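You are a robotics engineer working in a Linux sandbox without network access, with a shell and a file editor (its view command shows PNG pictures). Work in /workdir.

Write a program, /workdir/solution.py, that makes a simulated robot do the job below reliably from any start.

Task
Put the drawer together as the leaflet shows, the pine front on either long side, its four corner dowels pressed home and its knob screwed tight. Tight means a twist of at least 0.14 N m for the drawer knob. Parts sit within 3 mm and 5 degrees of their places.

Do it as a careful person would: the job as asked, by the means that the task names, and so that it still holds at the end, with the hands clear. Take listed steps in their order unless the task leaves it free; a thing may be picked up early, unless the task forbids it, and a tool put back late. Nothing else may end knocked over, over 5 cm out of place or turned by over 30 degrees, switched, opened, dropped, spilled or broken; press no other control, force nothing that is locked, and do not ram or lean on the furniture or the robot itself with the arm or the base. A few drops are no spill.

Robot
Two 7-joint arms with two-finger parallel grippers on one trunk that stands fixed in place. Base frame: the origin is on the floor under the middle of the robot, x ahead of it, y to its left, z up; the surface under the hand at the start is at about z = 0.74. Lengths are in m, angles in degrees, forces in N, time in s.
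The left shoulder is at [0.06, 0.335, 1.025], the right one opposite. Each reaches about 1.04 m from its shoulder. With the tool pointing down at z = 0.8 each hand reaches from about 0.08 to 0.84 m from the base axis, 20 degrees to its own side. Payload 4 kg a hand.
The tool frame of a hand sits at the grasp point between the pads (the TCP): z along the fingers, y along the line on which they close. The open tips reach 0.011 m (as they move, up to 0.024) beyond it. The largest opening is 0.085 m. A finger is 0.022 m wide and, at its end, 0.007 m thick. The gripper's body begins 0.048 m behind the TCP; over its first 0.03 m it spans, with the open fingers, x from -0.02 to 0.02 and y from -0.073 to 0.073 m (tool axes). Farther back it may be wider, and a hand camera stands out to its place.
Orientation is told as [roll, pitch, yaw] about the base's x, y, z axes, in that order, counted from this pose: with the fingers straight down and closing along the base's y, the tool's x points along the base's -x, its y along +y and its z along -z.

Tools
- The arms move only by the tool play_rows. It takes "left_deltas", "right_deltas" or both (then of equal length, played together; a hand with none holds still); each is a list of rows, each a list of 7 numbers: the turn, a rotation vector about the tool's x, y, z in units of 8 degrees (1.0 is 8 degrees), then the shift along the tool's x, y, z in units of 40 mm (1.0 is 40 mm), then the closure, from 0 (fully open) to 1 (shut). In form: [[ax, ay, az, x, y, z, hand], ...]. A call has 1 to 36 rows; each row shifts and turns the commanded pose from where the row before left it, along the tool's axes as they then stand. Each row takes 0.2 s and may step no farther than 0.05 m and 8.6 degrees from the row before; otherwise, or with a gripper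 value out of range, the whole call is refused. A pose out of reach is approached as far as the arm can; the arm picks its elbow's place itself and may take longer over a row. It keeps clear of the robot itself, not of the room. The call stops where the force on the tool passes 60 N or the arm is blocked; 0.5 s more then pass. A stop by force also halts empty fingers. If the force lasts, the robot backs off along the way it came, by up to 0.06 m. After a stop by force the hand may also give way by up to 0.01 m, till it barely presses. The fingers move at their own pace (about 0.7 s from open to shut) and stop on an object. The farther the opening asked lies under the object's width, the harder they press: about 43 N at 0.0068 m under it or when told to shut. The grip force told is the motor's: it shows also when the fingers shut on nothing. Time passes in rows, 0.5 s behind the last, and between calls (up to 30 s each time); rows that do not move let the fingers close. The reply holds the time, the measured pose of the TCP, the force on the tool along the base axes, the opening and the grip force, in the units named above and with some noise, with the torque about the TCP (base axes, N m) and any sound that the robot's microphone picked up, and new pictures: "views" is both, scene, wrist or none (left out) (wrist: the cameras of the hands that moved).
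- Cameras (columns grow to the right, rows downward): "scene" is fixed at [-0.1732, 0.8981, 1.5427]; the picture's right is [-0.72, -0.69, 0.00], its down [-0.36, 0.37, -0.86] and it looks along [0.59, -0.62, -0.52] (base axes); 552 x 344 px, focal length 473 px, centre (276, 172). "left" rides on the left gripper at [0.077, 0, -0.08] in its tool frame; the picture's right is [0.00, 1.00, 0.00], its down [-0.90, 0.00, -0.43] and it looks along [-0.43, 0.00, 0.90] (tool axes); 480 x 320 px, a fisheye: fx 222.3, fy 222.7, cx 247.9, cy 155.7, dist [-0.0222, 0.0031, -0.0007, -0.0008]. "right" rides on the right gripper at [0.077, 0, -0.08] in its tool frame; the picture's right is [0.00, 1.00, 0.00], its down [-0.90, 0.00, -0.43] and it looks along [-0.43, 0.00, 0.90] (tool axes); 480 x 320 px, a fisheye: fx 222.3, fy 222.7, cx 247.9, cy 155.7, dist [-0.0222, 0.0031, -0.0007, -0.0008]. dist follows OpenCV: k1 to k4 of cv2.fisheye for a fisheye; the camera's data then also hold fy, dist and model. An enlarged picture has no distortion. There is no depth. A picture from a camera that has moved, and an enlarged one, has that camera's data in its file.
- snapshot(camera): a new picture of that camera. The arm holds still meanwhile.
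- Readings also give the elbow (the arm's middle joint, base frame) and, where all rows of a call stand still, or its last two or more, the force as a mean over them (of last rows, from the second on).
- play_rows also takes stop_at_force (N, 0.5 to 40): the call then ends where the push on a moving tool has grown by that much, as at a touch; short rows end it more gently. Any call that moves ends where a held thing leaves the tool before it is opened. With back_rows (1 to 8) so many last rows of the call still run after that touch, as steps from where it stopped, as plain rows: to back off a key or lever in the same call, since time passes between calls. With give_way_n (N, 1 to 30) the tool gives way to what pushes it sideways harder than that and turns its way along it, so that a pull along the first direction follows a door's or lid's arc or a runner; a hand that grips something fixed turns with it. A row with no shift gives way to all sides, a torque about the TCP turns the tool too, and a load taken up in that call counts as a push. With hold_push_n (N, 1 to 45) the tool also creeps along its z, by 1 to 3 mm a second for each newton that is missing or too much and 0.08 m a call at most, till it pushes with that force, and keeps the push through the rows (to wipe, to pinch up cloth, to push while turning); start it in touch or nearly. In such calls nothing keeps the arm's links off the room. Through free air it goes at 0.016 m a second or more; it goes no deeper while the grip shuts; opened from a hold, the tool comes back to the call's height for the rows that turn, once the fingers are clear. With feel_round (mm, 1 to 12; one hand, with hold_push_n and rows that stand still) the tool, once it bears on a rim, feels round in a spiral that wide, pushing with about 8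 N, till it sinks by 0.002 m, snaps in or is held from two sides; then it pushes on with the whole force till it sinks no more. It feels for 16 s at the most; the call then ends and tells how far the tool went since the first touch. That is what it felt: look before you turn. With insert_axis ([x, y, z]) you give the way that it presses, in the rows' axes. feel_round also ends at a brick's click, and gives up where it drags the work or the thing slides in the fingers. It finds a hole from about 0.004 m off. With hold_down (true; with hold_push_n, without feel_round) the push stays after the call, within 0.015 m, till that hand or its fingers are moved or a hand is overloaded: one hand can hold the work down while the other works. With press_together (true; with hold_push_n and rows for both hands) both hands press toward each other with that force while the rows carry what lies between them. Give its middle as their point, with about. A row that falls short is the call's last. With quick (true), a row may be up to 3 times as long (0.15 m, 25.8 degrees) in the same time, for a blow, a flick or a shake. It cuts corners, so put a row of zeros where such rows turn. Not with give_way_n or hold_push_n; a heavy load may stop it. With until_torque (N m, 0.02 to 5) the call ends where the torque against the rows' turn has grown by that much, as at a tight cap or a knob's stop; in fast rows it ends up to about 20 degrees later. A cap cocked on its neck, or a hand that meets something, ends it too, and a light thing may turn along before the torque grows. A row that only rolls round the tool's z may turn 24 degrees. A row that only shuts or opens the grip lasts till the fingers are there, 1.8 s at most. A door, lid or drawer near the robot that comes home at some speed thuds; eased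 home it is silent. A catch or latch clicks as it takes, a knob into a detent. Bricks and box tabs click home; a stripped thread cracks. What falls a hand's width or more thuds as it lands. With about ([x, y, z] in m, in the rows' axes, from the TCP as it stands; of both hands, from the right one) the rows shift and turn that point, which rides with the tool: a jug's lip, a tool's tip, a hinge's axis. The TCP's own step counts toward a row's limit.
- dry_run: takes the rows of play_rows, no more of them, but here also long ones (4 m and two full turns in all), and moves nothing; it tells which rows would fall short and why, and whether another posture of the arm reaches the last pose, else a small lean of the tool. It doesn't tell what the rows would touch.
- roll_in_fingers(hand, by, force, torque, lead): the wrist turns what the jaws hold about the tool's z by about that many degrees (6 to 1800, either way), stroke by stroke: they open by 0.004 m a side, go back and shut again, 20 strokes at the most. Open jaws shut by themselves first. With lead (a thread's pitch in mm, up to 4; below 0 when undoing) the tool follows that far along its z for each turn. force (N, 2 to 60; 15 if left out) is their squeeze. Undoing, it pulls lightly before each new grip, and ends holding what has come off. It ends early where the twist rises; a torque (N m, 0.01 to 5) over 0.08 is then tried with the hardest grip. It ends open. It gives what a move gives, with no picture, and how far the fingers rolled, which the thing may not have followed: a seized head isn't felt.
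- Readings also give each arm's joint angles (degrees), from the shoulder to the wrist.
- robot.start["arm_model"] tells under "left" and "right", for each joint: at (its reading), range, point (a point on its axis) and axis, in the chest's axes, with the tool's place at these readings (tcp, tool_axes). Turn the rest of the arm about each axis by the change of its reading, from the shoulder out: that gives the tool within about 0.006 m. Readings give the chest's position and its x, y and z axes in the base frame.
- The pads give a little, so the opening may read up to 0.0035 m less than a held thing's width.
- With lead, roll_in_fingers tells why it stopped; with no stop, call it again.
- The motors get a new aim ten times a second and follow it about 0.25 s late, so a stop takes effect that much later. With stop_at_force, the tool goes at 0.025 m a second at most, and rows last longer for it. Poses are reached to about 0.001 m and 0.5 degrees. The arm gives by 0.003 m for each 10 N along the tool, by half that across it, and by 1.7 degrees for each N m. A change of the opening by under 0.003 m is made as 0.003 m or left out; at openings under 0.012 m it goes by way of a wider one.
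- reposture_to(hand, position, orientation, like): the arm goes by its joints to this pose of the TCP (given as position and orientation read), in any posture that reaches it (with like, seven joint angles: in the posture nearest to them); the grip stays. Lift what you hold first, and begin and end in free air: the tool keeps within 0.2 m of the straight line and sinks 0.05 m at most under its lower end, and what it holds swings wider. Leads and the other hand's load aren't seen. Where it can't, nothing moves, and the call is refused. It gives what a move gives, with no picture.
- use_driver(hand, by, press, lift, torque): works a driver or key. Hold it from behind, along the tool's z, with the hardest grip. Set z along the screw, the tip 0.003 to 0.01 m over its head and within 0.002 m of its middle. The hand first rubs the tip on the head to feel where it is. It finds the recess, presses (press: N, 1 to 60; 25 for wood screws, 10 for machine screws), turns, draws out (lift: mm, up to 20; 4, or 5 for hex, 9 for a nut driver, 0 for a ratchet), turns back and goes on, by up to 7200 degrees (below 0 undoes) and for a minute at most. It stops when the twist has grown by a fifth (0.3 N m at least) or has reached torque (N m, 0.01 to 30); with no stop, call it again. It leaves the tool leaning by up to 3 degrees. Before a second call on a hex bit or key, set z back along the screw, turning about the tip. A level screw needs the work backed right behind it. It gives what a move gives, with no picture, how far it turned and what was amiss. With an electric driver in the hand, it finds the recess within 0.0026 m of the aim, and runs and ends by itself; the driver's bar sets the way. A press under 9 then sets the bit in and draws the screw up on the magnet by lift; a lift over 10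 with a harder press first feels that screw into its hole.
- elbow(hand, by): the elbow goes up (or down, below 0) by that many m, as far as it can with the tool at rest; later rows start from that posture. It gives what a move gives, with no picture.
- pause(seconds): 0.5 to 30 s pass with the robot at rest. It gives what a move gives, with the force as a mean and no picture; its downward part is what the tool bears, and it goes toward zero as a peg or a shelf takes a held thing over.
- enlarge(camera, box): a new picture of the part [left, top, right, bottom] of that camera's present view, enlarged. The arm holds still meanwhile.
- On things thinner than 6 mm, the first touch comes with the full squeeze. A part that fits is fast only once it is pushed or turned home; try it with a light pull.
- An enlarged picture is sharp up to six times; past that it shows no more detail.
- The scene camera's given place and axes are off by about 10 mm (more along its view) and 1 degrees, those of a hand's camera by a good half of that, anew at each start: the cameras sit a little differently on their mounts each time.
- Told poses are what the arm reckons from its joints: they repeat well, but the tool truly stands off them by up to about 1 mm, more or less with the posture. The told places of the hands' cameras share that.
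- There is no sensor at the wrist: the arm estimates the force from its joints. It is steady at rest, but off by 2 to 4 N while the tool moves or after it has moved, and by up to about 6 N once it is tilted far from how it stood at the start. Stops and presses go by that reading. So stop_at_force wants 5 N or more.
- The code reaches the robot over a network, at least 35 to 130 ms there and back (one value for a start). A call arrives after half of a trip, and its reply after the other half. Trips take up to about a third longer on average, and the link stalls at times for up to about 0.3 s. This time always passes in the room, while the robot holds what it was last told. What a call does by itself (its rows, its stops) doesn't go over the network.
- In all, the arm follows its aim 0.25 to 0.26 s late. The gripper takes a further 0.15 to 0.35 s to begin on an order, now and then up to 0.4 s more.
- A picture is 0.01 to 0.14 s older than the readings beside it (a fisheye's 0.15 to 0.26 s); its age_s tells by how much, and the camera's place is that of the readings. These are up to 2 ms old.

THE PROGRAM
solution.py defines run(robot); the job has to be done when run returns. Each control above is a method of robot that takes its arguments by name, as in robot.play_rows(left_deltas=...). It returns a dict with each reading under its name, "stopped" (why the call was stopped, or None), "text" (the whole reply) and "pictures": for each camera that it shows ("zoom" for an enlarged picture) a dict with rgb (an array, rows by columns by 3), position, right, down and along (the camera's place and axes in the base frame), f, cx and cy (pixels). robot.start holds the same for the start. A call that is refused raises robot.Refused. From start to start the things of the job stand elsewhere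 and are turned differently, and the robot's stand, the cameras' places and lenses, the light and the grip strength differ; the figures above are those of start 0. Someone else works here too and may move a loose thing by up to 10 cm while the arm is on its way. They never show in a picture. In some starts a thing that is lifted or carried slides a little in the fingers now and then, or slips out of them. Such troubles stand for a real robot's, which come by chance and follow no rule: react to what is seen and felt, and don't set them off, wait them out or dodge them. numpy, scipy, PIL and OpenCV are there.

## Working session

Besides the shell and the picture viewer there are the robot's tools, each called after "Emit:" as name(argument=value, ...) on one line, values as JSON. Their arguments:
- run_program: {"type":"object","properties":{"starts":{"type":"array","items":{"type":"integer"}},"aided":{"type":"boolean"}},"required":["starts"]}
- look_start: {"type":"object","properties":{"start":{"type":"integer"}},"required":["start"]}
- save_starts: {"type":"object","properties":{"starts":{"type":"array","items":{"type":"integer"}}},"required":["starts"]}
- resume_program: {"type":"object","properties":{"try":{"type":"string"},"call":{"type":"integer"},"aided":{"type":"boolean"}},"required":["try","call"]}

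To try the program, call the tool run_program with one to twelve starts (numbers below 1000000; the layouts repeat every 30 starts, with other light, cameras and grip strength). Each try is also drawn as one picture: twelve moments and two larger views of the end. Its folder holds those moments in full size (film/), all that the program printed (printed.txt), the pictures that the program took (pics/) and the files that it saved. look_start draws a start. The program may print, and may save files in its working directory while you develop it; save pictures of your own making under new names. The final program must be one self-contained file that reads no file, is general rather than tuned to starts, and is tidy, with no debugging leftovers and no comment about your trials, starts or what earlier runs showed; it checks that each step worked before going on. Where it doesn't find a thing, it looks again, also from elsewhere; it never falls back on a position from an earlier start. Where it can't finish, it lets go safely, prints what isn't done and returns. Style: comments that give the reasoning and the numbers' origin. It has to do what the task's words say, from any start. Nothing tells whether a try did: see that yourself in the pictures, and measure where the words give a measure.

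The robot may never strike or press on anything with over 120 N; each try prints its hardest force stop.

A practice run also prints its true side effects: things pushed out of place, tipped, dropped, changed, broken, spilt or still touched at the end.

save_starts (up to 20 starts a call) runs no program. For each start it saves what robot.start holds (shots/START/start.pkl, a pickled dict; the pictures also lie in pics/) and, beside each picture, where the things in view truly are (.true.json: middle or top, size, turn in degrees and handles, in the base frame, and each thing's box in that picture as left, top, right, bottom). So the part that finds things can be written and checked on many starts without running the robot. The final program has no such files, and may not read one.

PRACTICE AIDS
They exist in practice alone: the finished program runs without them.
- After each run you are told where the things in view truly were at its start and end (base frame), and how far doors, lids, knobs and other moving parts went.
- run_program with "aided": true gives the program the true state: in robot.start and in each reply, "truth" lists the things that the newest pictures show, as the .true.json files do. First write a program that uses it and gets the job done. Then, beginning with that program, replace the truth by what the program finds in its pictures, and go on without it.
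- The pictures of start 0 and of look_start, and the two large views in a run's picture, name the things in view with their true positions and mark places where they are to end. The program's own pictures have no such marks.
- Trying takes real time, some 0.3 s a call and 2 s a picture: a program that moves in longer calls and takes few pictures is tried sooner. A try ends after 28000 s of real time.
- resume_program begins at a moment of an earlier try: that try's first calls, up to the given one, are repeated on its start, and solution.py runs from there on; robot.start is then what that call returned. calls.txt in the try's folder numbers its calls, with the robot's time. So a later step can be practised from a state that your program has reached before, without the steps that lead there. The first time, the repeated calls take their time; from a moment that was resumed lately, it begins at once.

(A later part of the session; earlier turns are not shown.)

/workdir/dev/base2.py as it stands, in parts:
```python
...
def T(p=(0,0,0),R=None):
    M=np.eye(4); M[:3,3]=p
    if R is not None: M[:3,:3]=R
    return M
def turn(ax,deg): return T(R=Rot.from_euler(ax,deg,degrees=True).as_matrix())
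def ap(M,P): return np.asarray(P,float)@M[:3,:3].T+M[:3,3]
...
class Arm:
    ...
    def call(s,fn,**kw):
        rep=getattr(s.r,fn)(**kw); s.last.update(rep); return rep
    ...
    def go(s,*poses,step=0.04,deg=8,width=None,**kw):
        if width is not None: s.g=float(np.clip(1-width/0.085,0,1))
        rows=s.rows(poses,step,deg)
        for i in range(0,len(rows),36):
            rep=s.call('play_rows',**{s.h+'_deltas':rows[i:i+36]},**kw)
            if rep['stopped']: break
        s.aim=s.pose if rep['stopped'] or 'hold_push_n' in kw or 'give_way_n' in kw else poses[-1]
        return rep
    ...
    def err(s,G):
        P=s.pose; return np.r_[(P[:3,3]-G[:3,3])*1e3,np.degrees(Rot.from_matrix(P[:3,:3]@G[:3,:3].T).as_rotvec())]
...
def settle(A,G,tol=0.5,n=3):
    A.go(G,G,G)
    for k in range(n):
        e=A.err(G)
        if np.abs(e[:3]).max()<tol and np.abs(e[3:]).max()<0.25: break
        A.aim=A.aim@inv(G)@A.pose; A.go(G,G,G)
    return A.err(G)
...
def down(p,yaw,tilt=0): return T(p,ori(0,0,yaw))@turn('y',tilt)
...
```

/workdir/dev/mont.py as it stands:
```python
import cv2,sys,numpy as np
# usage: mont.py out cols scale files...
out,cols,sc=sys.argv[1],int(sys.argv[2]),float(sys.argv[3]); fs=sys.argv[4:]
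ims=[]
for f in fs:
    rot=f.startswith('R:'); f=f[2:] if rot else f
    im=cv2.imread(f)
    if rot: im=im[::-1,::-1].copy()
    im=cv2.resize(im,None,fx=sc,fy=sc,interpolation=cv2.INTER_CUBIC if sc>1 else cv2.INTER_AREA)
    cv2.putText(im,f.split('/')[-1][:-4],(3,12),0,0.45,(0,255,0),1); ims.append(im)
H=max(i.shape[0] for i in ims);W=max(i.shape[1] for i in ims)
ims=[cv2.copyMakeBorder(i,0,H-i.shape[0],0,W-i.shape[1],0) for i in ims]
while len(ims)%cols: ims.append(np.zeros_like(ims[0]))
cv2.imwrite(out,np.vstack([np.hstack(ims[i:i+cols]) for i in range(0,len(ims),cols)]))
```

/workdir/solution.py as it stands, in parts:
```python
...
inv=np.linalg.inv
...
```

```bash
cd /workdir; rm pics/m.png; r=runs/021_start1; cat $r/printed.txt; python3 dev/mont.py pics/m.png 5 0.6 $r/k{0,3,6,9,12,15,18,21,24}.png
```

```text
start t 690.6 p [510.5  60.4 797.3] [-0.4, 50.1, 179.6] F [-0.2 -0.2  1.6] M [-0.02, 0.12, 0.13] w 25.6 gf 45.9 
[0.52 0.06 0.79]
back 693.0 k [ 0.04 -1.95  0.83] th [-34.2   -0.33  -0.28] F [-3.2 -2.7  1.7] M [0.38, -0.27, -0.02] w 0.0256 45.3 None []
[76.0, 74.0, 56.8, 141.4, 11.1, -73.8, -101.9]
turn0 696.8 k [0.64 2.82 1.94] th [35.    0.22  0.51] F [-6.5  3.7  3. ] M [0.16, 0.11, 0.08] w 0.0256 45.4 None []
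[92.4, 67.6, 49.4, 107.5, 36.7, 23.2, -85.1]
   back 701.3 k [ 1.2   0.08 -0.07] th [-35.15   0.02   0.11] F [0.9 0.9 0.6] M [-0.24, 0.21, -0.1] w 0.036 0.1 None []
T [('er knob', [0.529, 0.06, 0.788], -90.0, 90)]
turn1 707.0 k [1.04 0.35 0.29] th [34.86  0.34  0.17] F [-1.6  1.6  1.7] M [0.11, 0.01, -0.03] w 0.0253 3.3 None []
   back 711.1 k [ 1.39  0.45 -0.27] th [-35.15   0.05   0.01] F [-0.8  1.  -0.6] M [-0.23, -0.1, -0.04] w 0.036 0.0 None []
turn2 716.1 k [1.19 1.41 0.44] th [34.88  0.04  0.08] F [ 0.8 -0.1  0. ] M [0.31, -0.12, 0.16] w 0.0253 4.5 None []
   back 720.2 k [1.2  0.74 0.19] th [-34.96   0.09   0.33] F [-0.8  0.3  0.1] M [-0.2, 0.01, 0.01] w 0.036 0.0 None []
turn3 725.8 k [1.17 1.85 0.53] th [35.06  0.18  0.1 ] F [-1.3  2.8  1.5] M [-0.02, -0.08, -0.22] w 0.0291 0.1 None []
   back 730.0 k [ 1.82  1.3  -0.46] th [-35.09  -0.09   0.18] F [1.1 1.4 0.5] M [-0.24, 0.29, -0.09] w 0.036 0.1 None []
T [('er knob', [0.529, 0.061, 0.788], 90.0, 90)]
turn4 735.5 k [1.93 1.88 0.49] th [34.98  0.4   0.22] F [-1.1 -0.2  1.2] M [0.06, -0.04, -0.05] w 0.0256 4.8 None []
   back 739.6 k [ 1.21  2.1  -0.57] th [-35.15  -0.01   0.2 ] F [-0.7  0.7 -1. ] M [-0.34, -0.14, -0.03] w 0.036 0.1 None []
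turn5 744.9 k [1.73 1.84 0.68] th [35.04  0.42 -0.  ] F [0.5 1.  0.1] M [-0.06, -0.07, -0.22] w 0.0256 4.4 None []
   back 748.9 k [1.53 2.88 0.12] th [-35.     0.5    0.16] F [-2.7  1.1  1.2] M [-0.23, 0.01, 0.06] w 0.036 0.0 None []
turn6 754.5 k [1.17 4.27 0.16] th [35.36  0.17 -0.02] F [-0.6  0.5 -0.8] M [0.24, -0.23, 0.01] w 0.0344 0.1 None []
   back 758.5 k [ 2.03  2.9  -0.19] th [-34.93   0.52   0.24] F [-0.9  1.8 -0.8] M [-0.37, -0.09, -0.24] w 0.036 0.0 None []
T [('er knob', [0.529, 0.061, 0.788], -90.0, 90)]
turn7 764.0 k [1.96 1.71 1.09] th [34.86  0.28 -0.02] F [ 0.9 -4.3  1. ] M [0.07, 0.05, 0.12] w 0.0256 2.5 None []
   back 768.9 k [ 2.28  3.72 -0.04] th [-35.07   0.25   0.38] F [0.4 1.4 0.5] M [-0.29, 0.2, -0.19] w 0.0365 0.0 None []
turn8 774.1 k [2.26 1.6  0.79] th [34.98  0.28 -0.17] F [ 1.3 -4.  -1.8] M [0.17, -0.31, -0.1] w 0.0253 2.9 None []
   back 779.1 k [ 2.24  3.97 -0.15] th [-34.88   0.36   0.02] F [-2.1 -0.1 -0.2] M [-0.25, -0.21, 0.03] w 0.036 0.1 None []
turn9 784.1 k [2.05 1.51 0.98] th [35.16  0.38 -0.24] F [ 2.1 -7.5 -1.4] M [0.17, -0.16, 0.37] w 0.0256 4.1 None []
   back 789.0 k [1.85 4.74 0.12] th [-34.76   0.38   0.26] F [0.  1.5 1. ] M [-0.2, 0.09, -0.11] w 0.036 0.1 None []
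T [('er knob', [0.529, 0.061, 0.788], 89.0, 90)]
turn10 794.6 k [1.54 2.43 0.28] th [35.34  0.48 -0.32] F [-0.3 -3.4 -1.5] M [0.06, -0.22, 0.02] w 0.0256 1.7 None []
   back 799.1 k [2.53 5.15 0.07] th [-34.68   0.54   0.34] F [ 1.7 -0.2  0.3] M [-0.1, 0.17, -0.07] w 0.0365 0.0 None []
turn11 804.1 k [2.24 1.42 0.97] th [35.22  0.46 -0.27] F [-0.5 -6.6 -0.1] M [0.19, -0.15, 0.09] w 0.0256 4.4 None []
   back 808.6 k [ 2.82  6.13 -0.23] th [-34.68   0.57   0.24] F [-0.7  2.3 -0.9] M [-0.47, -0.13, -0.31] w 0.036 0.1 None []
turn12 813.7 k [2.68 1.12 1.46] th [34.74  0.27 -0.37] F [ 2.1 -5.   1.8] M [-0.05, -0.02, -0.06] w 0.0259 5.0 None []
   back 818.2 k [ 2.51  6.31 -0.03] th [-34.68   0.6    0.15] F [-1.  -0.3 -1.1] M [-0.19, -0.19, 0.09] w 0.036 0.0 None []
T [('er knob', [0.53, 0.061, 0.788], 90.0, 90)]
turn13 823.7 k [2.56 1.97 0.77] th [35.1   0.37 -0.41] F [ 1.2 -4.7 -1.1] M [0.07, -0.17, -0.05] w 0.0253 3.7 None []
   back 828.2 k [2.51 6.85 0.15] th [-34.67   0.67   0.34] F [-0.4  1.1  0.8] M [-0.28, 0.13, -0.06] w 0.036 0.0 None []
turn14 833.2 k [ 2.71  3.08 -0.2 ] th [35.02  0.7  -0.39] F [-1.  -5.9 -1.1] M [0.07, -0.09, -0.01] w 0.0256 3.1 None []
   back 837.8 k [2.64 7.77 0.47] th [-34.68   0.51   0.44] F [ 1.5  0.4 -1.1] M [-0.17, -0.07, -0.09] w 0.0365 0.1 None []
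turn15 843.1 k [2.54 1.88 1.04] th [35.27  0.58 -0.58] F [-0.4 -4.8 -0.5] M [-0.04, -0.2, -0.2] w 0.0256 3.9 None []
   back 847.8 k [ 2.52  7.98 -0.15] th [-34.55   0.61   0.39] F [0.7 1.2 0.1] M [-0.28, 0.01, -0.09] w 0.036 0.0 None []
T [('er knob', [0.53, 0.061, 0.788], -91.0, 90)]
turn16 853.3 k [2.96 1.86 1.05] th [35.34  0.5  -0.7 ] F [ 0.9 -6.2 -0.3] M [-0.01, 0.14, 0.02] w 0.0256 4.0 None []
   back 857.9 k [3.39 8.05 0.13] th [-34.37   0.7    0.13] F [-0.8  2.2 -0.4] M [-0.43, -0.02, -0.14] w 0.036 0.6 None []
turn17 863.2 k [2.82 2.82 0.04] th [35.27  0.64 -0.39] F [ 2.3 -7.4 -2.6] M [0.2, -0.08, 0.21] w 0.0253 3.8 None []
   back 867.7 k [3.21 8.64 0.66] th [-34.5    0.59   0.17] F [-1.7  1.6  0.7] M [-0.44, -0.26, -0.21] w 0.036 1.1 None []
turn18 872.8 k [ 3.23  3.19 -0.27] th [35.15  0.59 -0.44] F [  1.7 -10.2  -1.8] M [0.12, -0.05, 0.1] w 0.0253 4.5 None []
   back 877.7 k [3.03 9.04 0.89] th [-34.63   0.49   0.22] F [-0.5  0.7  0.6] M [-0.38, -0.24, -0.18] w 0.0365 1.2 None []
T [('er knob', [0.531, 0.061, 0.788], 89.0, 91)]
turn19 883.2 k [ 3.53  3.86 -1.17] th [35.33  0.63 -0.71] F [ 2.4 -8.6 -2.5] M [-0.02, -0.15, -0.05] w 0.0253 4.6 None []
   back 888.1 k [2.89 9.26 1.01] th [-34.6    0.83   0.42] F [-0.6 -1.4  1.1] M [-0.22, -0.15, 0.06] w 0.0365 1.1 None []
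turn20 893.2 k [ 3.51  3.71 -0.55] th [35.12  0.84 -0.93] F [ 1.1 -7.9 -5.6] M [-0.03, -0.38, -0.13] w 0.0256 5.4 None []
   back 898.1 k [3.04 8.01 1.97] th [-34.64   1.1    0.25] F [-0.6 -3.5 -1.1] M [-0.13, -0.13, -0.03] w 0.0365 1.1 None []
turn21 903.2 k [ 2.9   3.84 -0.74] th [35.07  0.82 -0.71] F [ 1.2 -7.2 -3.5] M [-0.15, 0.03, -0.14] w 0.0256 4.3 None []
   back 907.7 k [3.3  7.84 1.85] th [-34.55   0.67   0.2 ] F [-1.6 -3.2 -0.8] M [-0.28, -0.21, -0.05] w 0.0365 2.1 None []
T [('er knob', [0.531, 0.062, 0.792], -90.0, 90)]
turn22 913.2 k [ 3.39  4.11 -0.57] th [35.12  0.97 -0.93] F [ 1.9 -8.  -4.7] M [0.03, -0.1, -0.05] w 0.0256 4.9 None []
   back 917.8 k [2.85 7.92 1.59] th [-34.29   0.91   0.01] F [-2.  -4.8  0.6] M [-0.17, 0.01, -0.14] w 0.0365 1.9 None []
turn23 923.0 k [ 2.88  4.31 -0.79] th [35.05  1.03 -0.91] F [-1.7 -8.6 -3.7] M [0.05, -0.08, 0.0] w 0.0256 4.3 None []
   back 927.6 k [3.01 7.61 1.1 ] th [-34.77   1.15  -0.19] F [-0.5 -5.9 -0.3] M [-0.28, -0.15, -0.01] w 0.0368 2.6 None []
turn24 932.9 k [2.98 5.66 0.35] th [35.3   1.01 -0.81] F [ 0.3 -8.7 -2.6] M [0.09, 0.03, 0.09] w 0.0256 4.4 None []
   back 937.5 k [2.92 7.9  1.92] th [-34.66   1.02  -0.33] F [ 0.8 -5.9  0.6] M [-0.16, 0.16, -0.08] w 0.0368 2.2 None []
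T [('er knob', [0.532, 0.062, 0.792], -91.0, 89)]
turn25 943.0 k [ 2.78  5.65 -0.06] th [35.36  1.05 -0.93] F [-2.4 -6.7 -0.7] M [-0.1, 0.14, -0.26] w 0.0256 4.7 None []
   back 947.5 k [3.62 8.48 2.27] th [-34.52   1.14   0.01] F [-0.1 -7.5  0.3] M [-0.11, -0.07, -0.02] w 0.0368 2.7 None []
```

View /workdir/pics/m.png

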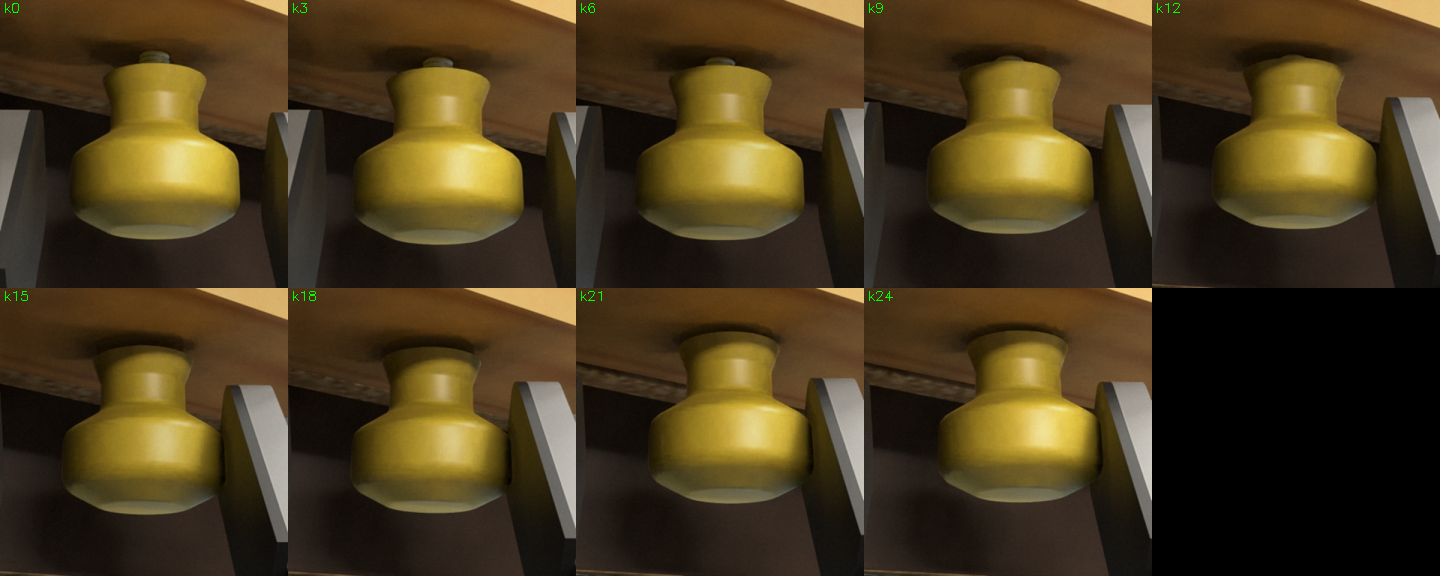

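```bash
cd /workdir; cat > dev/e2.py <<'EOF'
def run(robot):
    last=dict(robot.start); L=Arm(robot,'left',last); R=Arm(robot,'right',last)
    G0=down([.51,.06,.90],-180,50)
    R.go(down([.40,-.35,.98],-90,0))
    L.go(down([.45,.25,1.0],-90,20),down([.48,.1,.95],-180,40)); print(settle(L,G0))
    z=[0,0,0,0,0,0,0]
    for v in (.004,.0004,.014):
        for sg in (1,-1):
            L.call('play_rows',left_deltas=[[0,0,0,0,sg*v,0,0]]*33+[z]*3); print(v*33*40,L.err(G0))
    K=ap(G0,[0,0,.015])
    def at(th,dx=0): return T(K+[dx,0,0])@turn('x',th)@T(-K)@G0
    def arc(a,b,st=5): 
        n=int(np.ceil(abs(b-a)/st)); return [at(a+(b-a)*i/n) for i in range(1,n+1)]
    L.go(*arc(0,-35))
    for s1,s2 in ((5,8),(8,5),(7,7)):
      for i in range(6):
        L.go(*arc(-35,35,s1),*[at(35)]*2); e=L.err(at(35))
        L.go(*arc(35,-35,s2),*[at(-35)]*2); print(s1,s2,e,L.err(at(-35)))
    ax=G0[:3,:3].T@[1,0,0]
    for i in range(8):
        L.call('play_rows',left_deltas=[[*(ax*5/8),0,0,0,0]]*14+[z]*2,about=[0,0,.015]); e=L.err(at(35))
        L.call('play_rows',left_deltas=[[*(-ax*70/9/8),0,0,0,0]]*9+[z]*2,about=[0,0,.015]); print('about',e,L.err(at(-35)))
EOF
cat dev/base2.py dev/e2.py > solution.py
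```

```text
(no output)
```

Emit:
run_program(starts=[1])

```text
start 1: the program ran to its end; ended at 236 s after 65 calls; force stops 0; side effects: none; picture: runs/022_start1/film.png
truly, at the start (base frame, m): drawer side middle [0.75, 0.375, 0.782], turned -90.0 degrees; drawer side middle [0.75, 0.327, 0.782], turned 90.0 degrees; drawer back middle [0.67, -0.18, 0.782], turned 0.0 degrees; pine drawer front middle [0.67, -0.25, 0.779], turned 0.0 degrees; long divider middle [0.67, -0.1, 0.78], turned 0.0 degrees; long divider middle [0.67, -0.138, 0.78], turned 0.0 degrees; short divider middle [0.585, 0.375, 0.78], turned -90.0 degrees; short divider middle [0.585, 0.337, 0.78], turned -90.0 degrees; short divider middle [0.585, 0.299, 0.78], turned -90.0 degrees; short divider middle [0.585, 0.261, 0.78], turned -90.0 degrees; pencil trough middle [0.757, 0.038, 0.764], turned 88.0 degrees; drawer knob middle [0.589, 0.229, 0.767], turned 77.0 degrees; drawer bottom middle [0.615, 0.06, 0.764], turned -90.0 degrees; drawer board middle [0.67, 0.06, 0.756], turned -90.0 degrees
truly, at the end (base frame, m): drawer side middle [0.75, 0.375, 0.782], turned -90.0 degrees; drawer side middle [0.75, 0.327, 0.782], turned 90.0 degrees; drawer back middle [0.67, -0.18, 0.782], turned 0.0 degrees; pine drawer front middle [0.67, -0.25, 0.779], turned 0.0 degrees; long divider middle [0.67, -0.1, 0.78], turned 0.0 degrees; long divider middle [0.67, -0.138, 0.78], turned 0.0 degrees; short divider middle [0.585, 0.375, 0.78], turned -90.0 degrees; short divider middle [0.585, 0.337, 0.78], turned -90.0 degrees; short divider middle [0.585, 0.299, 0.78], turned -90.0 degrees; short divider middle [0.585, 0.261, 0.78], turned -90.0 degrees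; pencil trough middle [0.757, 0.038, 0.764], turned 88.0 degrees; drawer knob middle [0.589, 0.229, 0.767], turned 77.0 degrees; drawer bottom middle [0.615, 0.06, 0.764], turned -90.0 degrees; drawer board middle [0.67, 0.06, 0.756], turned -90.0 degrees
[ 0.3  0.  -0.7 -0.   0.   0. ]
5.28 [-0.2 -6.7  0.3 -0.   0.   0. ]
5.28 [ 0.  -0.1 -0.5 -0.   0.   0. ]
0.528 [ 0.  -0.1 -0.5 -0.   0.   0. ]
0.528 [ 0.  -0.1 -0.5 -0.   0.   0. ]
18.48 [ -0.6 -19.8   0.   -0.    0.    0. ]
18.48 [ 0.5  0.4  0.1 -0.  -0.   0.1]
5 8 [-0.1   0.93  0.64 -0.04 -0.13 -0.21] [ 0.6   0.87  0.14 -0.21 -0.18 -0.08]
5 8 [ 0.4   1.23  0.84 -0.34 -0.29 -0.34] [ 0.6   0.97  0.24 -0.26  0.03 -0.21]
5 8 [ 0.2   1.23  0.54 -0.34 -0.29 -0.44] [ 0.    1.67  0.54 -0.13  0.11 -0.09]
5 8 [ 0.9   2.63  1.04 -0.23 -0.13 -0.24] [ 0.6   2.57  0.44 -0.14 -0.01 -0.15]
5 8 [ 0.6   2.83  0.84 -0.29 -0.08 -0.3 ] [ 0.3   2.77  0.44 -0.07  0.03 -0.19]
5 8 [ 0.4   3.53  1.34 -0.29 -0.08 -0.2 ] [ 0.8   3.77  0.44 -0.38  0.07 -0.28]
8 5 [ 1.1   3.33 -0.16 -0.29 -0.08 -0.3 ] [ 0.5   2.67  0.84 -0.27 -0.23 -0.34]
8 5 [ 0.8   2.53  0.14 -0.11 -0.09  0.02] [ 1.3   2.07  1.14 -0.07  0.03 -0.19]
8 5 [ 1.2   2.53  0.24 -0.22 -0.25 -0.38] [ 0.8   1.67  0.64 -0.01 -0.05 -0.19]
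8 5 [ 1.3   1.53  0.34 -0.23 -0.   -0.2 ] [ 0.5   1.47  0.64 -0.14 -0.14 -0.01]
8 5 [0.6  1.23 0.64 0.01 0.08 0.02] [ 0.6   0.27  1.04 -0.2  -0.06 -0.11]
8 5 [ 1.6   0.93  0.34 -0.1  -0.22 -0.21] [ 0.8   0.17  0.44 -0.09 -0.22 -0.11]
7 7 [ 0.3   0.23  0.84  0.03 -0.3  -0.09] [ 0.2   0.67  0.74  0.09 -0.34 -0.15]
7 7 [-0.8   0.03  0.54 -0.05 -0.01 -0.18] [-1.6   0.27  0.14 -0.07  0.03  0.11]
7 7 [-2.4  -0.07 -0.06  0.01 -0.05 -0.11] [-2.8   0.07  0.34 -0.08 -0.09 -0.05]
7 7 [-3.6   0.13 -0.16  0.21 -0.18 -0.22] [-3.9   0.77 -0.26  0.03 -0.26 -0.15]
7 7 [-4.9  -0.17  0.24  0.02 -0.18 -0.05] [-5.    0.27 -0.06 -0.01 -0.05 -0.09]
7 7 [-6.2   0.33  0.84 -0.17 -0.05 -0.04] [-6.1  -0.03  0.24 -0.09 -0.22 -0.01]
about [-6.9   0.03  0.44 -0.04 -0.13 -0.31] [-6.6  -0.13  0.24 -0.27 -0.23 -0.04]
about [-6.4   0.33  0.04  0.09 -0.22 -0.29] [-6.2   0.07 -0.36 -0.02 -0.18 -0.05]
about [-6.7  -0.07  0.74 -0.11  0.04 -0.14] [-6.5   0.37  0.24 -0.21 -0.18 -0.18]
about [-6.4   0.43  0.54 -0.23 -0.   -0.2 ] [-6.2   0.07  0.04 -0.39 -0.19 -0.2 ]
about [-6.7   0.53  0.54 -0.35 -0.17 -0.4 ] [-5.8  -0.03 -0.16 -0.33 -0.14 -0.24]
about [-6.5   0.33 -0.06 -0.29 -0.08 -0.1 ] [-6.8   0.27  0.24 -0.2  -0.06 -0.31]
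about [-6.   -0.07  0.34 -0.42  0.   -0.33] [-6.5   0.27  0.34 -0.51 -0.15 -0.36]
about [-6.7  -0.07  0.44 -0.3   0.04 -0.26] [-6.1   0.07  0.24 -0.46 -0.23 -0.26]
```

```bash
cd /workdir; cat runs/022_start1/printed.txt
```

```text
[ 0.3  0.  -0.7 -0.   0.   0. ]
5.28 [-0.2 -6.7  0.3 -0.   0.   0. ]
5.28 [ 0.  -0.1 -0.5 -0.   0.   0. ]
0.528 [ 0.  -0.1 -0.5 -0.   0.   0. ]
0.528 [ 0.  -0.1 -0.5 -0.   0.   0. ]
18.48 [ -0.6 -19.8   0.   -0.    0.    0. ]
18.48 [ 0.5  0.4  0.1 -0.  -0.   0.1]
5 8 [-0.1   0.93  0.64 -0.04 -0.13 -0.21] [ 0.6   0.87  0.14 -0.21 -0.18 -0.08]
5 8 [ 0.4   1.23  0.84 -0.34 -0.29 -0.34] [ 0.6   0.97  0.24 -0.26  0.03 -0.21]
5 8 [ 0.2   1.23  0.54 -0.34 -0.29 -0.44] [ 0.    1.67  0.54 -0.13  0.11 -0.09]
5 8 [ 0.9   2.63  1.04 -0.23 -0.13 -0.24] [ 0.6   2.57  0.44 -0.14 -0.01 -0.15]
5 8 [ 0.6   2.83  0.84 -0.29 -0.08 -0.3 ] [ 0.3   2.77  0.44 -0.07  0.03 -0.19]
5 8 [ 0.4   3.53  1.34 -0.29 -0.08 -0.2 ] [ 0.8   3.77  0.44 -0.38  0.07 -0.28]
8 5 [ 1.1   3.33 -0.16 -0.29 -0.08 -0.3 ] [ 0.5   2.67  0.84 -0.27 -0.23 -0.34]
8 5 [ 0.8   2.53  0.14 -0.11 -0.09  0.02] [ 1.3   2.07  1.14 -0.07  0.03 -0.19]
8 5 [ 1.2   2.53  0.24 -0.22 -0.25 -0.38] [ 0.8   1.67  0.64 -0.01 -0.05 -0.19]
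8 5 [ 1.3   1.53  0.34 -0.23 -0.   -0.2 ] [ 0.5   1.47  0.64 -0.14 -0.14 -0.01]
8 5 [0.6  1.23 0.64 0.01 0.08 0.02] [ 0.6   0.27  1.04 -0.2  -0.06 -0.11]
8 5 [ 1.6   0.93  0.34 -0.1  -0.22 -0.21] [ 0.8   0.17  0.44 -0.09 -0.22 -0.11]
7 7 [ 0.3   0.23  0.84  0.03 -0.3  -0.09] [ 0.2   0.67  0.74  0.09 -0.34 -0.15]
7 7 [-0.8   0.03  0.54 -0.05 -0.01 -0.18] [-1.6   0.27  0.14 -0.07  0.03  0.11]
7 7 [-2.4  -0.07 -0.06  0.01 -0.05 -0.11] [-2.8   0.07  0.34 -0.08 -0.09 -0.05]
7 7 [-3.6   0.13 -0.16  0.21 -0.18 -0.22] [-3.9   0.77 -0.26  0.03 -0.26 -0.15]
7 7 [-4.9  -0.17  0.24  0.02 -0.18 -0.05] [-5.    0.27 -0.06 -0.01 -0.05 -0.09]
7 7 [-6.2   0.33  0.84 -0.17 -0.05 -0.04] [-6.1  -0.03  0.24 -0.09 -0.22 -0.01]
about [-6.9   0.03  0.44 -0.04 -0.13 -0.31] [-6.6  -0.13  0.24 -0.27 -0.23 -0.04]
about [-6.4   0.33  0.04  0.09 -0.22 -0.29] [-6.2   0.07 -0.36 -0.02 -0.18 -0.05]
about [-6.7  -0.07  0.74 -0.11  0.04 -0.14] [-6.5   0.37  0.24 -0.21 -0.18 -0.18]
about [-6.4   0.43  0.54 -0.23 -0.   -0.2 ] [-6.2   0.07  0.04 -0.39 -0.19 -0.2 ]
about [-6.7   0.53  0.54 -0.35 -0.17 -0.4 ] [-5.8  -0.03 -0.16 -0.33 -0.14 -0.24]
about [-6.5   0.33 -0.06 -0.29 -0.08 -0.1 ] [-6.8   0.27  0.24 -0.2  -0.06 -0.31]
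about [-6.   -0.07  0.34 -0.42  0.   -0.33] [-6.5   0.27  0.34 -0.51 -0.15 -0.36]
about [-6.7  -0.07  0.44 -0.3   0.04 -0.26] [-6.1   0.07  0.24 -0.46 -0.23 -0.26]
```

```bash
cd /workdir; mkdir -p src; cat > src/a_geom.py <<'EOF'
import itertools

import cv2
import numpy as np
from numpy.linalg import inv, norm
from scipy.ndimage import gaussian_filter1d
from scipy.spatial.transform import Rotation

MM = 0.001


# ---------------------------------------------------------------- poses (4 x 4 matrices, metres)

def shift(x=0.0, y=0.0, z=0.0):
    pose = np.eye(4)
    pose[:3, 3] = x, y, z
    return pose


def spin(vector):
    """The turn by a rotation vector in degrees."""
    pose = np.eye(4)
    pose[:3, :3] = Rotation.from_rotvec(np.radians(vector)).as_matrix()
    return pose


def turn(axis, degrees):
    return spin(np.eye(3)["xyz".index(axis)] * degrees)


def spin_of(pose):
    return np.degrees(Rotation.from_matrix(pose[:3, :3]).as_rotvec())


def up(height):
    return shift(z=height)


def carry(pose, points):
    return np.asarray(points, float) @ pose[:3, :3].T + pose[:3, 3]


def about(point, pose):
    """The motion `pose`, done about `point` instead of the origin."""
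    return shift(*point) @ pose @ shift(*-np.asarray(point))


def swing(a, b):
    """Rotation vector (degrees) of the shortest turn from direction a to direction b."""
    axis = np.cross(a, b)
    return axis / (norm(axis) + 1e-12) * np.degrees(np.arctan2(norm(axis), np.dot(a, b)))


def heading(vector):
    return np.degrees(np.arctan2(vector[1], vector[0]))


def wrap(degrees, period=360):
    return (degrees + period / 2) % period - period / 2


def aiming(point, bearing, tilt=0.0):
    """Tool at `point`, fingers down, its camera toward `bearing`; `tilt` raises the camera."""
    return shift(*point) @ turn("z", bearing) @ turn("x", 180) @ turn("y", tilt)
EOF
cat > src/b_hand.py <<'EOF'


# ---------------------------------------------------------------- the arms

OPENING = 0.085     # largest opening of the jaws
WRIST = 0.31        # from the TCP back to the wrist's middle (arm model)


class Hand:
    """One arm. `aim` mirrors the pose that the robot was last told, since rows are relative."""

    def __init__(self, robot, readings, name):
        self.robot, self.readings, self.name = robot, readings, name
        self.side = 1 if name == "left" else -1
        self.shoulder = np.array([0.06, 0.335 * self.side, 1.025])
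        self.aim = self.pose
        self.closure = 0.0
        self.heard = ""

    def call(self, control, **arguments):
        reply = getattr(self.robot, control)(**arguments)
        self.readings.update(reply)
        self.heard += " ".join(line for line in reply["text"].splitlines() if "heard" in line)
        return reply

    @property
    def pose(self):
        angles = Rotation.from_euler("xyz", self.readings[self.name + "_orientation"], degrees=True)
        return shift(*self.readings[self.name + "_position"]) @ spin(np.degrees(angles.as_rotvec())) @ turn("y", 180)

    @property
    def width(self):
        return self.readings[self.name + "_width"]

    @property
    def force(self):
        return np.array(self.readings[self.name + "_wrist_force"])

    @property
    def moment(self):
        return np.array(self.readings[self.name + "_moment"])

    def miss(self, goal):
        """How far the tool stands from `goal`: shift (m) and turn (degrees), base axes."""
        pose = self.pose
        return pose[:3, 3] - goal[:3, 3], spin_of(pose @ inv(goal))

    def rows(self, goals, step, degrees):
        """Rows through `goals`, and the aim after each. The robot rounds a row to 0.1 mm, so
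        the same is done here and the remainder goes into the next row."""
        rows, aims = [], [self.aim]
        for start, goal in zip([self.aim, *goals], goals):
            way, twist = goal[:3, 3] - start[:3, 3], spin_of(inv(start) @ goal)
            count = int(max(1, np.ceil(max(norm(way) / step, norm(twist) / degrees) - 0.02)))
            for part in np.arange(1, count + 1) / count:
                delta = inv(aims[-1]) @ shift(*way * part) @ start @ spin(twist * part)
                move, rotate = np.round(delta[:3, 3], 4), np.round(spin_of(delta), 2)
                rows.append([*map(float, rotate / 8), *map(float, move / 0.04), self.closure])
                aims.append(aims[-1] @ shift(*move) @ spin(rotate))
        return rows, aims

    def go(self, *goals, step=0.04, degrees=8, rest=0, width=None, **options):
        """Moves through `goals`, then stands for `rest` rows. Returns why it was stopped, or None."""
        if width is not None:
            self.closure = float(np.clip(1 - width / OPENING, 0, 1))
        rows, aims = self.rows([*goals, *[goals[-1]] * rest], step, degrees)
        for first in range(0, len(rows), 36):
            stopped = self.call("play_rows", **{self.name + "_deltas": rows[first:first + 36]}, **options)["stopped"]
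            if stopped:
                self.aim = self.pose
                return stopped
        self.aim = aims[-1]
        return None

    def jaws(self, width):
        return self.go(self.aim, width=width)

    def settle(self, goal, within=0.4 * MM, tries=3):
        """Goes to `goal` in free air and works off what joint friction leaves (up to 1 mm)."""
        stopped = self.go(goal, rest=2)
        for _ in range(tries):
            off, twisted = self.miss(goal)
            if stopped or (abs(off).max() < within and abs(twisted).max() < 0.25):
                break
            self.aim = self.aim @ inv(goal) @ self.pose
            stopped = self.go(goal, rest=2)
        return stopped

    def withdraw(self, height):
        """Goes straight up out of a contact, and takes the aim from where the tool then rests."""
        stopped = self.go(up(height) @ self.aim, step=0.02, rest=2)
        self.aim = self.pose
        return stopped

    def split(self, pose):
        """A pose as (place, lean from straight down, bearing of the camera). The last joint is at
        its middle when the camera faces away from the shoulder, so the bearing is unwrapped there."""
        lean = swing([0, 0, -1], pose[:3, 2])
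        neutral = heading(pose[:3, 3] - self.shoulder)
        bearing = neutral + wrap(heading((spin(-lean) @ pose)[:3, 0]) - neutral)
        return np.r_[pose[:3, 3], lean, bearing]

    def route(self, start, goal):
        """Poses from `start` to `goal` that turn the wrist the way round that its last joint allows."""
        a, b = self.split(start), self.split(goal)
        count = int(np.ceil(max(norm(b[:3] - a[:3]) / 0.04, (norm(b[3:6] - a[3:6]) + abs(b[6] - a[6])) / 8, 1)))
        steps = [a + (b - a) * part for part in np.arange(1, count + 1) / count]
        return [shift(*s[:3]) @ spin(s[3:6]) @ aiming([0, 0, 0], s[6]) for s in steps]

    def travel(self, goal, height=0.0, **options):
        """Rises to `height`, crosses over and comes down on `goal`."""
        start, end = (up(max(0.0, height - pose[2, 3])) @ pose for pose in (self.aim, goal))
        return self.go(start, *self.route(start, end), goal, **options)
EOF
cat > dev/dbg.py <<'EOF'

import pickle
np.set_printoptions(precision=2,suppress=True,linewidth=220)
def project(pic, P):
    P = np.atleast_2d(np.asarray(P, float)) - pic['position']
    x, y, z = P @ pic['right'], P @ pic['down'], P @ pic['along']
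    r = np.hypot(x, y) + 1e-12; th = np.arctan2(r, z); k = pic['dist']
    d = th * (1 + k[0] * th**2 + k[1] * th**4 + k[2] * th**6 + k[3] * th**8)
    return np.c_[pic['cx'] + pic['f'] * d * x / r, pic['cy'] + pic['fy'] * d * y / r]
def pic(A,name,box=None):
    rep=A.call('enlarge',camera=A.name,box=box) if box else A.call('snapshot',camera=A.name)
    p=rep['pictures']['zoom' if box else A.name]; p['rd']={k:v for k,v in A.readings.items() if k!='pictures'}; p['cam']=A.name; p['box']=box
    if name: pickle.dump(p,open(name+'.pkl','wb')); cv2.imwrite(name+'.png',p['rgb'][:,:,::-1])
    return p
def look(A,tag,P,half=40):
    u,v=project(pic(A,None),P)[0]; u=np.clip(u,half,480-half); v=np.clip(v,half,320-half)
    return pic(A,tag,[int(u-half),int(v-half),int(u+half),int(v+half)])
def truth(A,names,cam=None):
    rep=A.call('snapshot',camera=cam or A.name)
    return [(t['name'][-7:],t['centre'],t['yaw'],t['tilt']) for t in rep.get('truth',[]) if any(n in t['name'] for n in names)]
def log(A,tag):
    print(tag,'t',A.readings['clock'],'p',A.pose[:3,3]*1e3,'F',A.force,'M',A.moment,'w',round(A.width*1e3,1),'gf',A.readings[A.name+'_grasp_force'],A.heard); A.heard=''
EOF
cat > dev/e3.py <<'EOF'
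def run(robot):
    last=dict(robot.start); L=Hand(robot,last,'left'); L.closure=1.0
    G0=L.pose; K=carry(G0,[0,0,.015]); print(K*1e3)
    def at(th,dx=0): return shift(dx)@about(K,turn('x',th))@G0
    def arc(a,b,dx0=0,dx1=0,st=5): 
        n=int(np.ceil(abs(b-a)/st)); return [at(a+(b-a)*i/n,dx0+(dx1-dx0)*i/n) for i in range(1,n+1)]
    def show(tag):
        k=carry(L.pose,[0,0,.015]); th=spin_of(L.pose@inv(G0))
        print(tag,L.readings['clock'],'k',(k-K)*1e3,'th',th,'F',L.force,'M',L.moment,'w',L.width,L.readings['left_grasp_force'],L.heard); L.heard=''
    L.go(*arc(0,-35,0,.001),rest=2); show('back')
    dx=.002
    for i in range(60):
        L.go(*arc(-35,35,dx,dx+.0001),rest=2); show(f'turn{i}'); dx+=.00014*(i<30)
        if i==0: dx-=.001
        L.jaws(.034)
        L.go(*arc(35,-35,dx,dx,8),rest=1)
        if i%4==0 or i>28: print('      ',truth(L,['knob','front']))
        if i%8==0: look(L,f'k{i}',K+[.012,0,0],40)
        L.jaws(0.0235 if i<44 else 0.022 if i<52 else 0)
EOF
cat src/a_geom.py src/b_hand.py dev/dbg.py dev/e3.py > solution.py
```

```text
(no output)
```

Emit:
resume_program(try="runs/020_start1", call=485, aided=true)

```text
start 1: the program ran to its end; ended at 1262 s after 296 calls; force stops 0; side effects: dr knob is still touched; picture: runs/023_start1/film.png
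truly, at the start (base frame, m): drawer side middle [0.75, 0.375, 0.782], turned -90.0 degrees; drawer side middle [0.75, 0.327, 0.782], turned 90.0 degrees; drawer back middle [0.67, -0.18, 0.782], turned 0.0 degrees; pine drawer front middle [0.67, -0.25, 0.779], turned 0.0 degrees; long divider middle [0.67, -0.1, 0.78], turned 0.0 degrees; long divider middle [0.67, -0.138, 0.78], turned 0.0 degrees; short divider middle [0.585, 0.375, 0.78], turned -90.0 degrees; short divider middle [0.585, 0.337, 0.78], turned -90.0 degrees; short divider middle [0.585, 0.299, 0.78], turned -90.0 degrees; short divider middle [0.585, 0.261, 0.78], turned -90.0 degrees; pencil trough middle [0.757, 0.038, 0.764], turned 88.0 degrees; drawer knob middle [0.589, 0.229, 0.767], turned 77.0 degrees; drawer bottom middle [0.615, 0.06, 0.764], turned -90.0 degrees; drawer board middle [0.67, 0.06, 0.756], turned -90.0 degrees
truly, at the end (base frame, m): drawer side middle [0.614, 0.168, 0.788], turned -90.0 degrees; drawer side middle [0.616, -0.05, 0.788], turned 90.0 degrees; drawer back middle [0.679, 0.06, 0.788], turned 90.0 degrees; pine drawer front middle [0.545, 0.059, 0.788], turned -90.0 degrees; long divider middle [0.645, 0.059, 0.786], turned 90.0 degrees; long divider middle [0.585, 0.059, 0.786], turned 90.0 degrees; short divider middle [0.613, 0.136, 0.818], turned -90.0 degrees; short divider middle [0.615, 0.086, 0.786], turned -90.0 degrees; short divider middle [0.616, 0.034, 0.786], turned -90.0 degrees; short divider middle [0.615, -0.017, 0.786], turned -90.0 degrees; pencil trough middle [0.617, 0.057, 0.822], turned 89.0 degrees; drawer knob middle [0.533, 0.059, 0.788], turned -90.0 degrees; walnut dowel middle [0.552, -0.05, 0.792], turned -56.0 degrees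; walnut dowel middle [0.55, 0.168, 0.792], turned -100.0 degrees; drawer bottom middle [0.615, 0.059, 0.764], turned -90.0 degrees; drawer board middle [0.67, 0.06, 0.756], turned -90.0 degrees
[-0.11  0.05  0.11] w 0.0256 16.4 
       [('r front', [0.546, 0.059, 0.788], -90.0, 91), ('er knob', [0.533, 0.059, 0.788], -90.0, 91)]
turn49 1156.4 k [ 4.86  1.5  -0.34] th [34.77  0.03  0.61] F [ 1.2  5.  -0.3] M [-0.21 -0.11  0.09] w 0.0256 19.7 
       [('r front', [0.545, 0.059, 0.788], -90.0, 90), ('er knob', [0.533, 0.059, 0.788], -90.0, 90)]
turn50 1166.2 k [ 4.89  1.08 -0.29] th [34.33 -0.01  0.29] F [-2.3  3.1  1.4] M [-0.15 -0.13  0.1 ] w 0.0256 16.6 
       [('r front', [0.546, 0.059, 0.788], -90.0, 90), ('er knob', [0.533, 0.059, 0.788], -90.0, 90)]
turn51 1175.5 k [ 4.46  1.33 -0.08] th [34.57  0.1   0.39] F [0.1 3.2 0.2] M [-0.08 -0.05  0.11] w 0.0256 19.3 
       [('r front', [0.546, 0.059, 0.788], -90.0, 90), ('er knob', [0.533, 0.059, 0.788], -90.0, 90)]
turn52 1184.9 k [5.03 0.87 0.26] th [34.47 -0.25  0.25] F [-0.7  3.   0.8] M [-0.11 -0.07  0.13] w 0.0256 16.3 
       [('r front', [0.546, 0.059, 0.788], -90.0, 90), ('er knob', [0.533, 0.059, 0.788], -90.0, 90)]
turn53 1194.3 k [4.63 2.62 0.36] th [34.02  0.21  0.7 ] F [0.  6.1 1.6] M [-0.56  0.04  0.11] w 0.0253 45.8 
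       [('r front', [0.545, 0.059, 0.788], -90.0, 90), ('er knob', [0.533, 0.059, 0.788], -90.0, 90)]
turn54 1204.0 k [4.77 2.82 0.12] th [34.16 -0.03  0.65] F [-3.1  4.8  1. ] M [-0.28 -0.31  0.08] w 0.0253 45.7 
       [('r front', [0.545, 0.059, 0.788], -90.0, 90), ('er knob', [0.533, 0.059, 0.788], -90.0, 90)]
turn55 1214.2 k [4.94 2.92 0.28] th [34.08  0.16  0.67] F [0.7 4.1 1.7] M [-0.38 -0.05  0.34] w 0.0253 46.0 
       [('r front', [0.545, 0.059, 0.788], -90.0, 90), ('er knob', [0.533, 0.059, 0.788], -90.0, 90)]
turn56 1224.3 k [4.84 2.73 0.08] th [34.2   0.19  0.63] F [-1.6  3.2  2.6] M [-0.31  0.01  0.37] w 0.0253 46.1 
       [('r front', [0.545, 0.059, 0.788], -90.0, 90), ('er knob', [0.533, 0.059, 0.788], -90.0, 90)]
turn57 1235.3 k [ 4.43  3.25 -0.32] th [34.2   0.22  0.72] F [-0.2  6.4  1.1] M [-0.44 -0.07  0.12] w 0.0253 45.7 
       [('r front', [0.545, 0.059, 0.788], -90.0, 90), ('er knob', [0.533, 0.059, 0.788], -90.0, 90)]
turn58 1245.5 k [ 4.55  3.13 -0.42] th [33.91  0.08  0.84] F [-0.7  5.5  1.4] M [-0.43 -0.16  0.13] w 0.0253 45.5 
       [('r front', [0.545, 0.059, 0.788], -90.0, 90), ('er knob', [0.533, 0.059, 0.788], -90.0, 90)]
turn59 1255.7 k [ 4.44  3.15 -0.41] th [34.27  0.16  0.7 ] F [-0.5  5.5  1.4] M [-0.24 -0.15  0.18] w 0.0253 45.7 
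       [('r front', [0.545, 0.059, 0.788], -90.0, 90), ('er knob', [0.533, 0.059, 0.788], -90.0, 90)]
```

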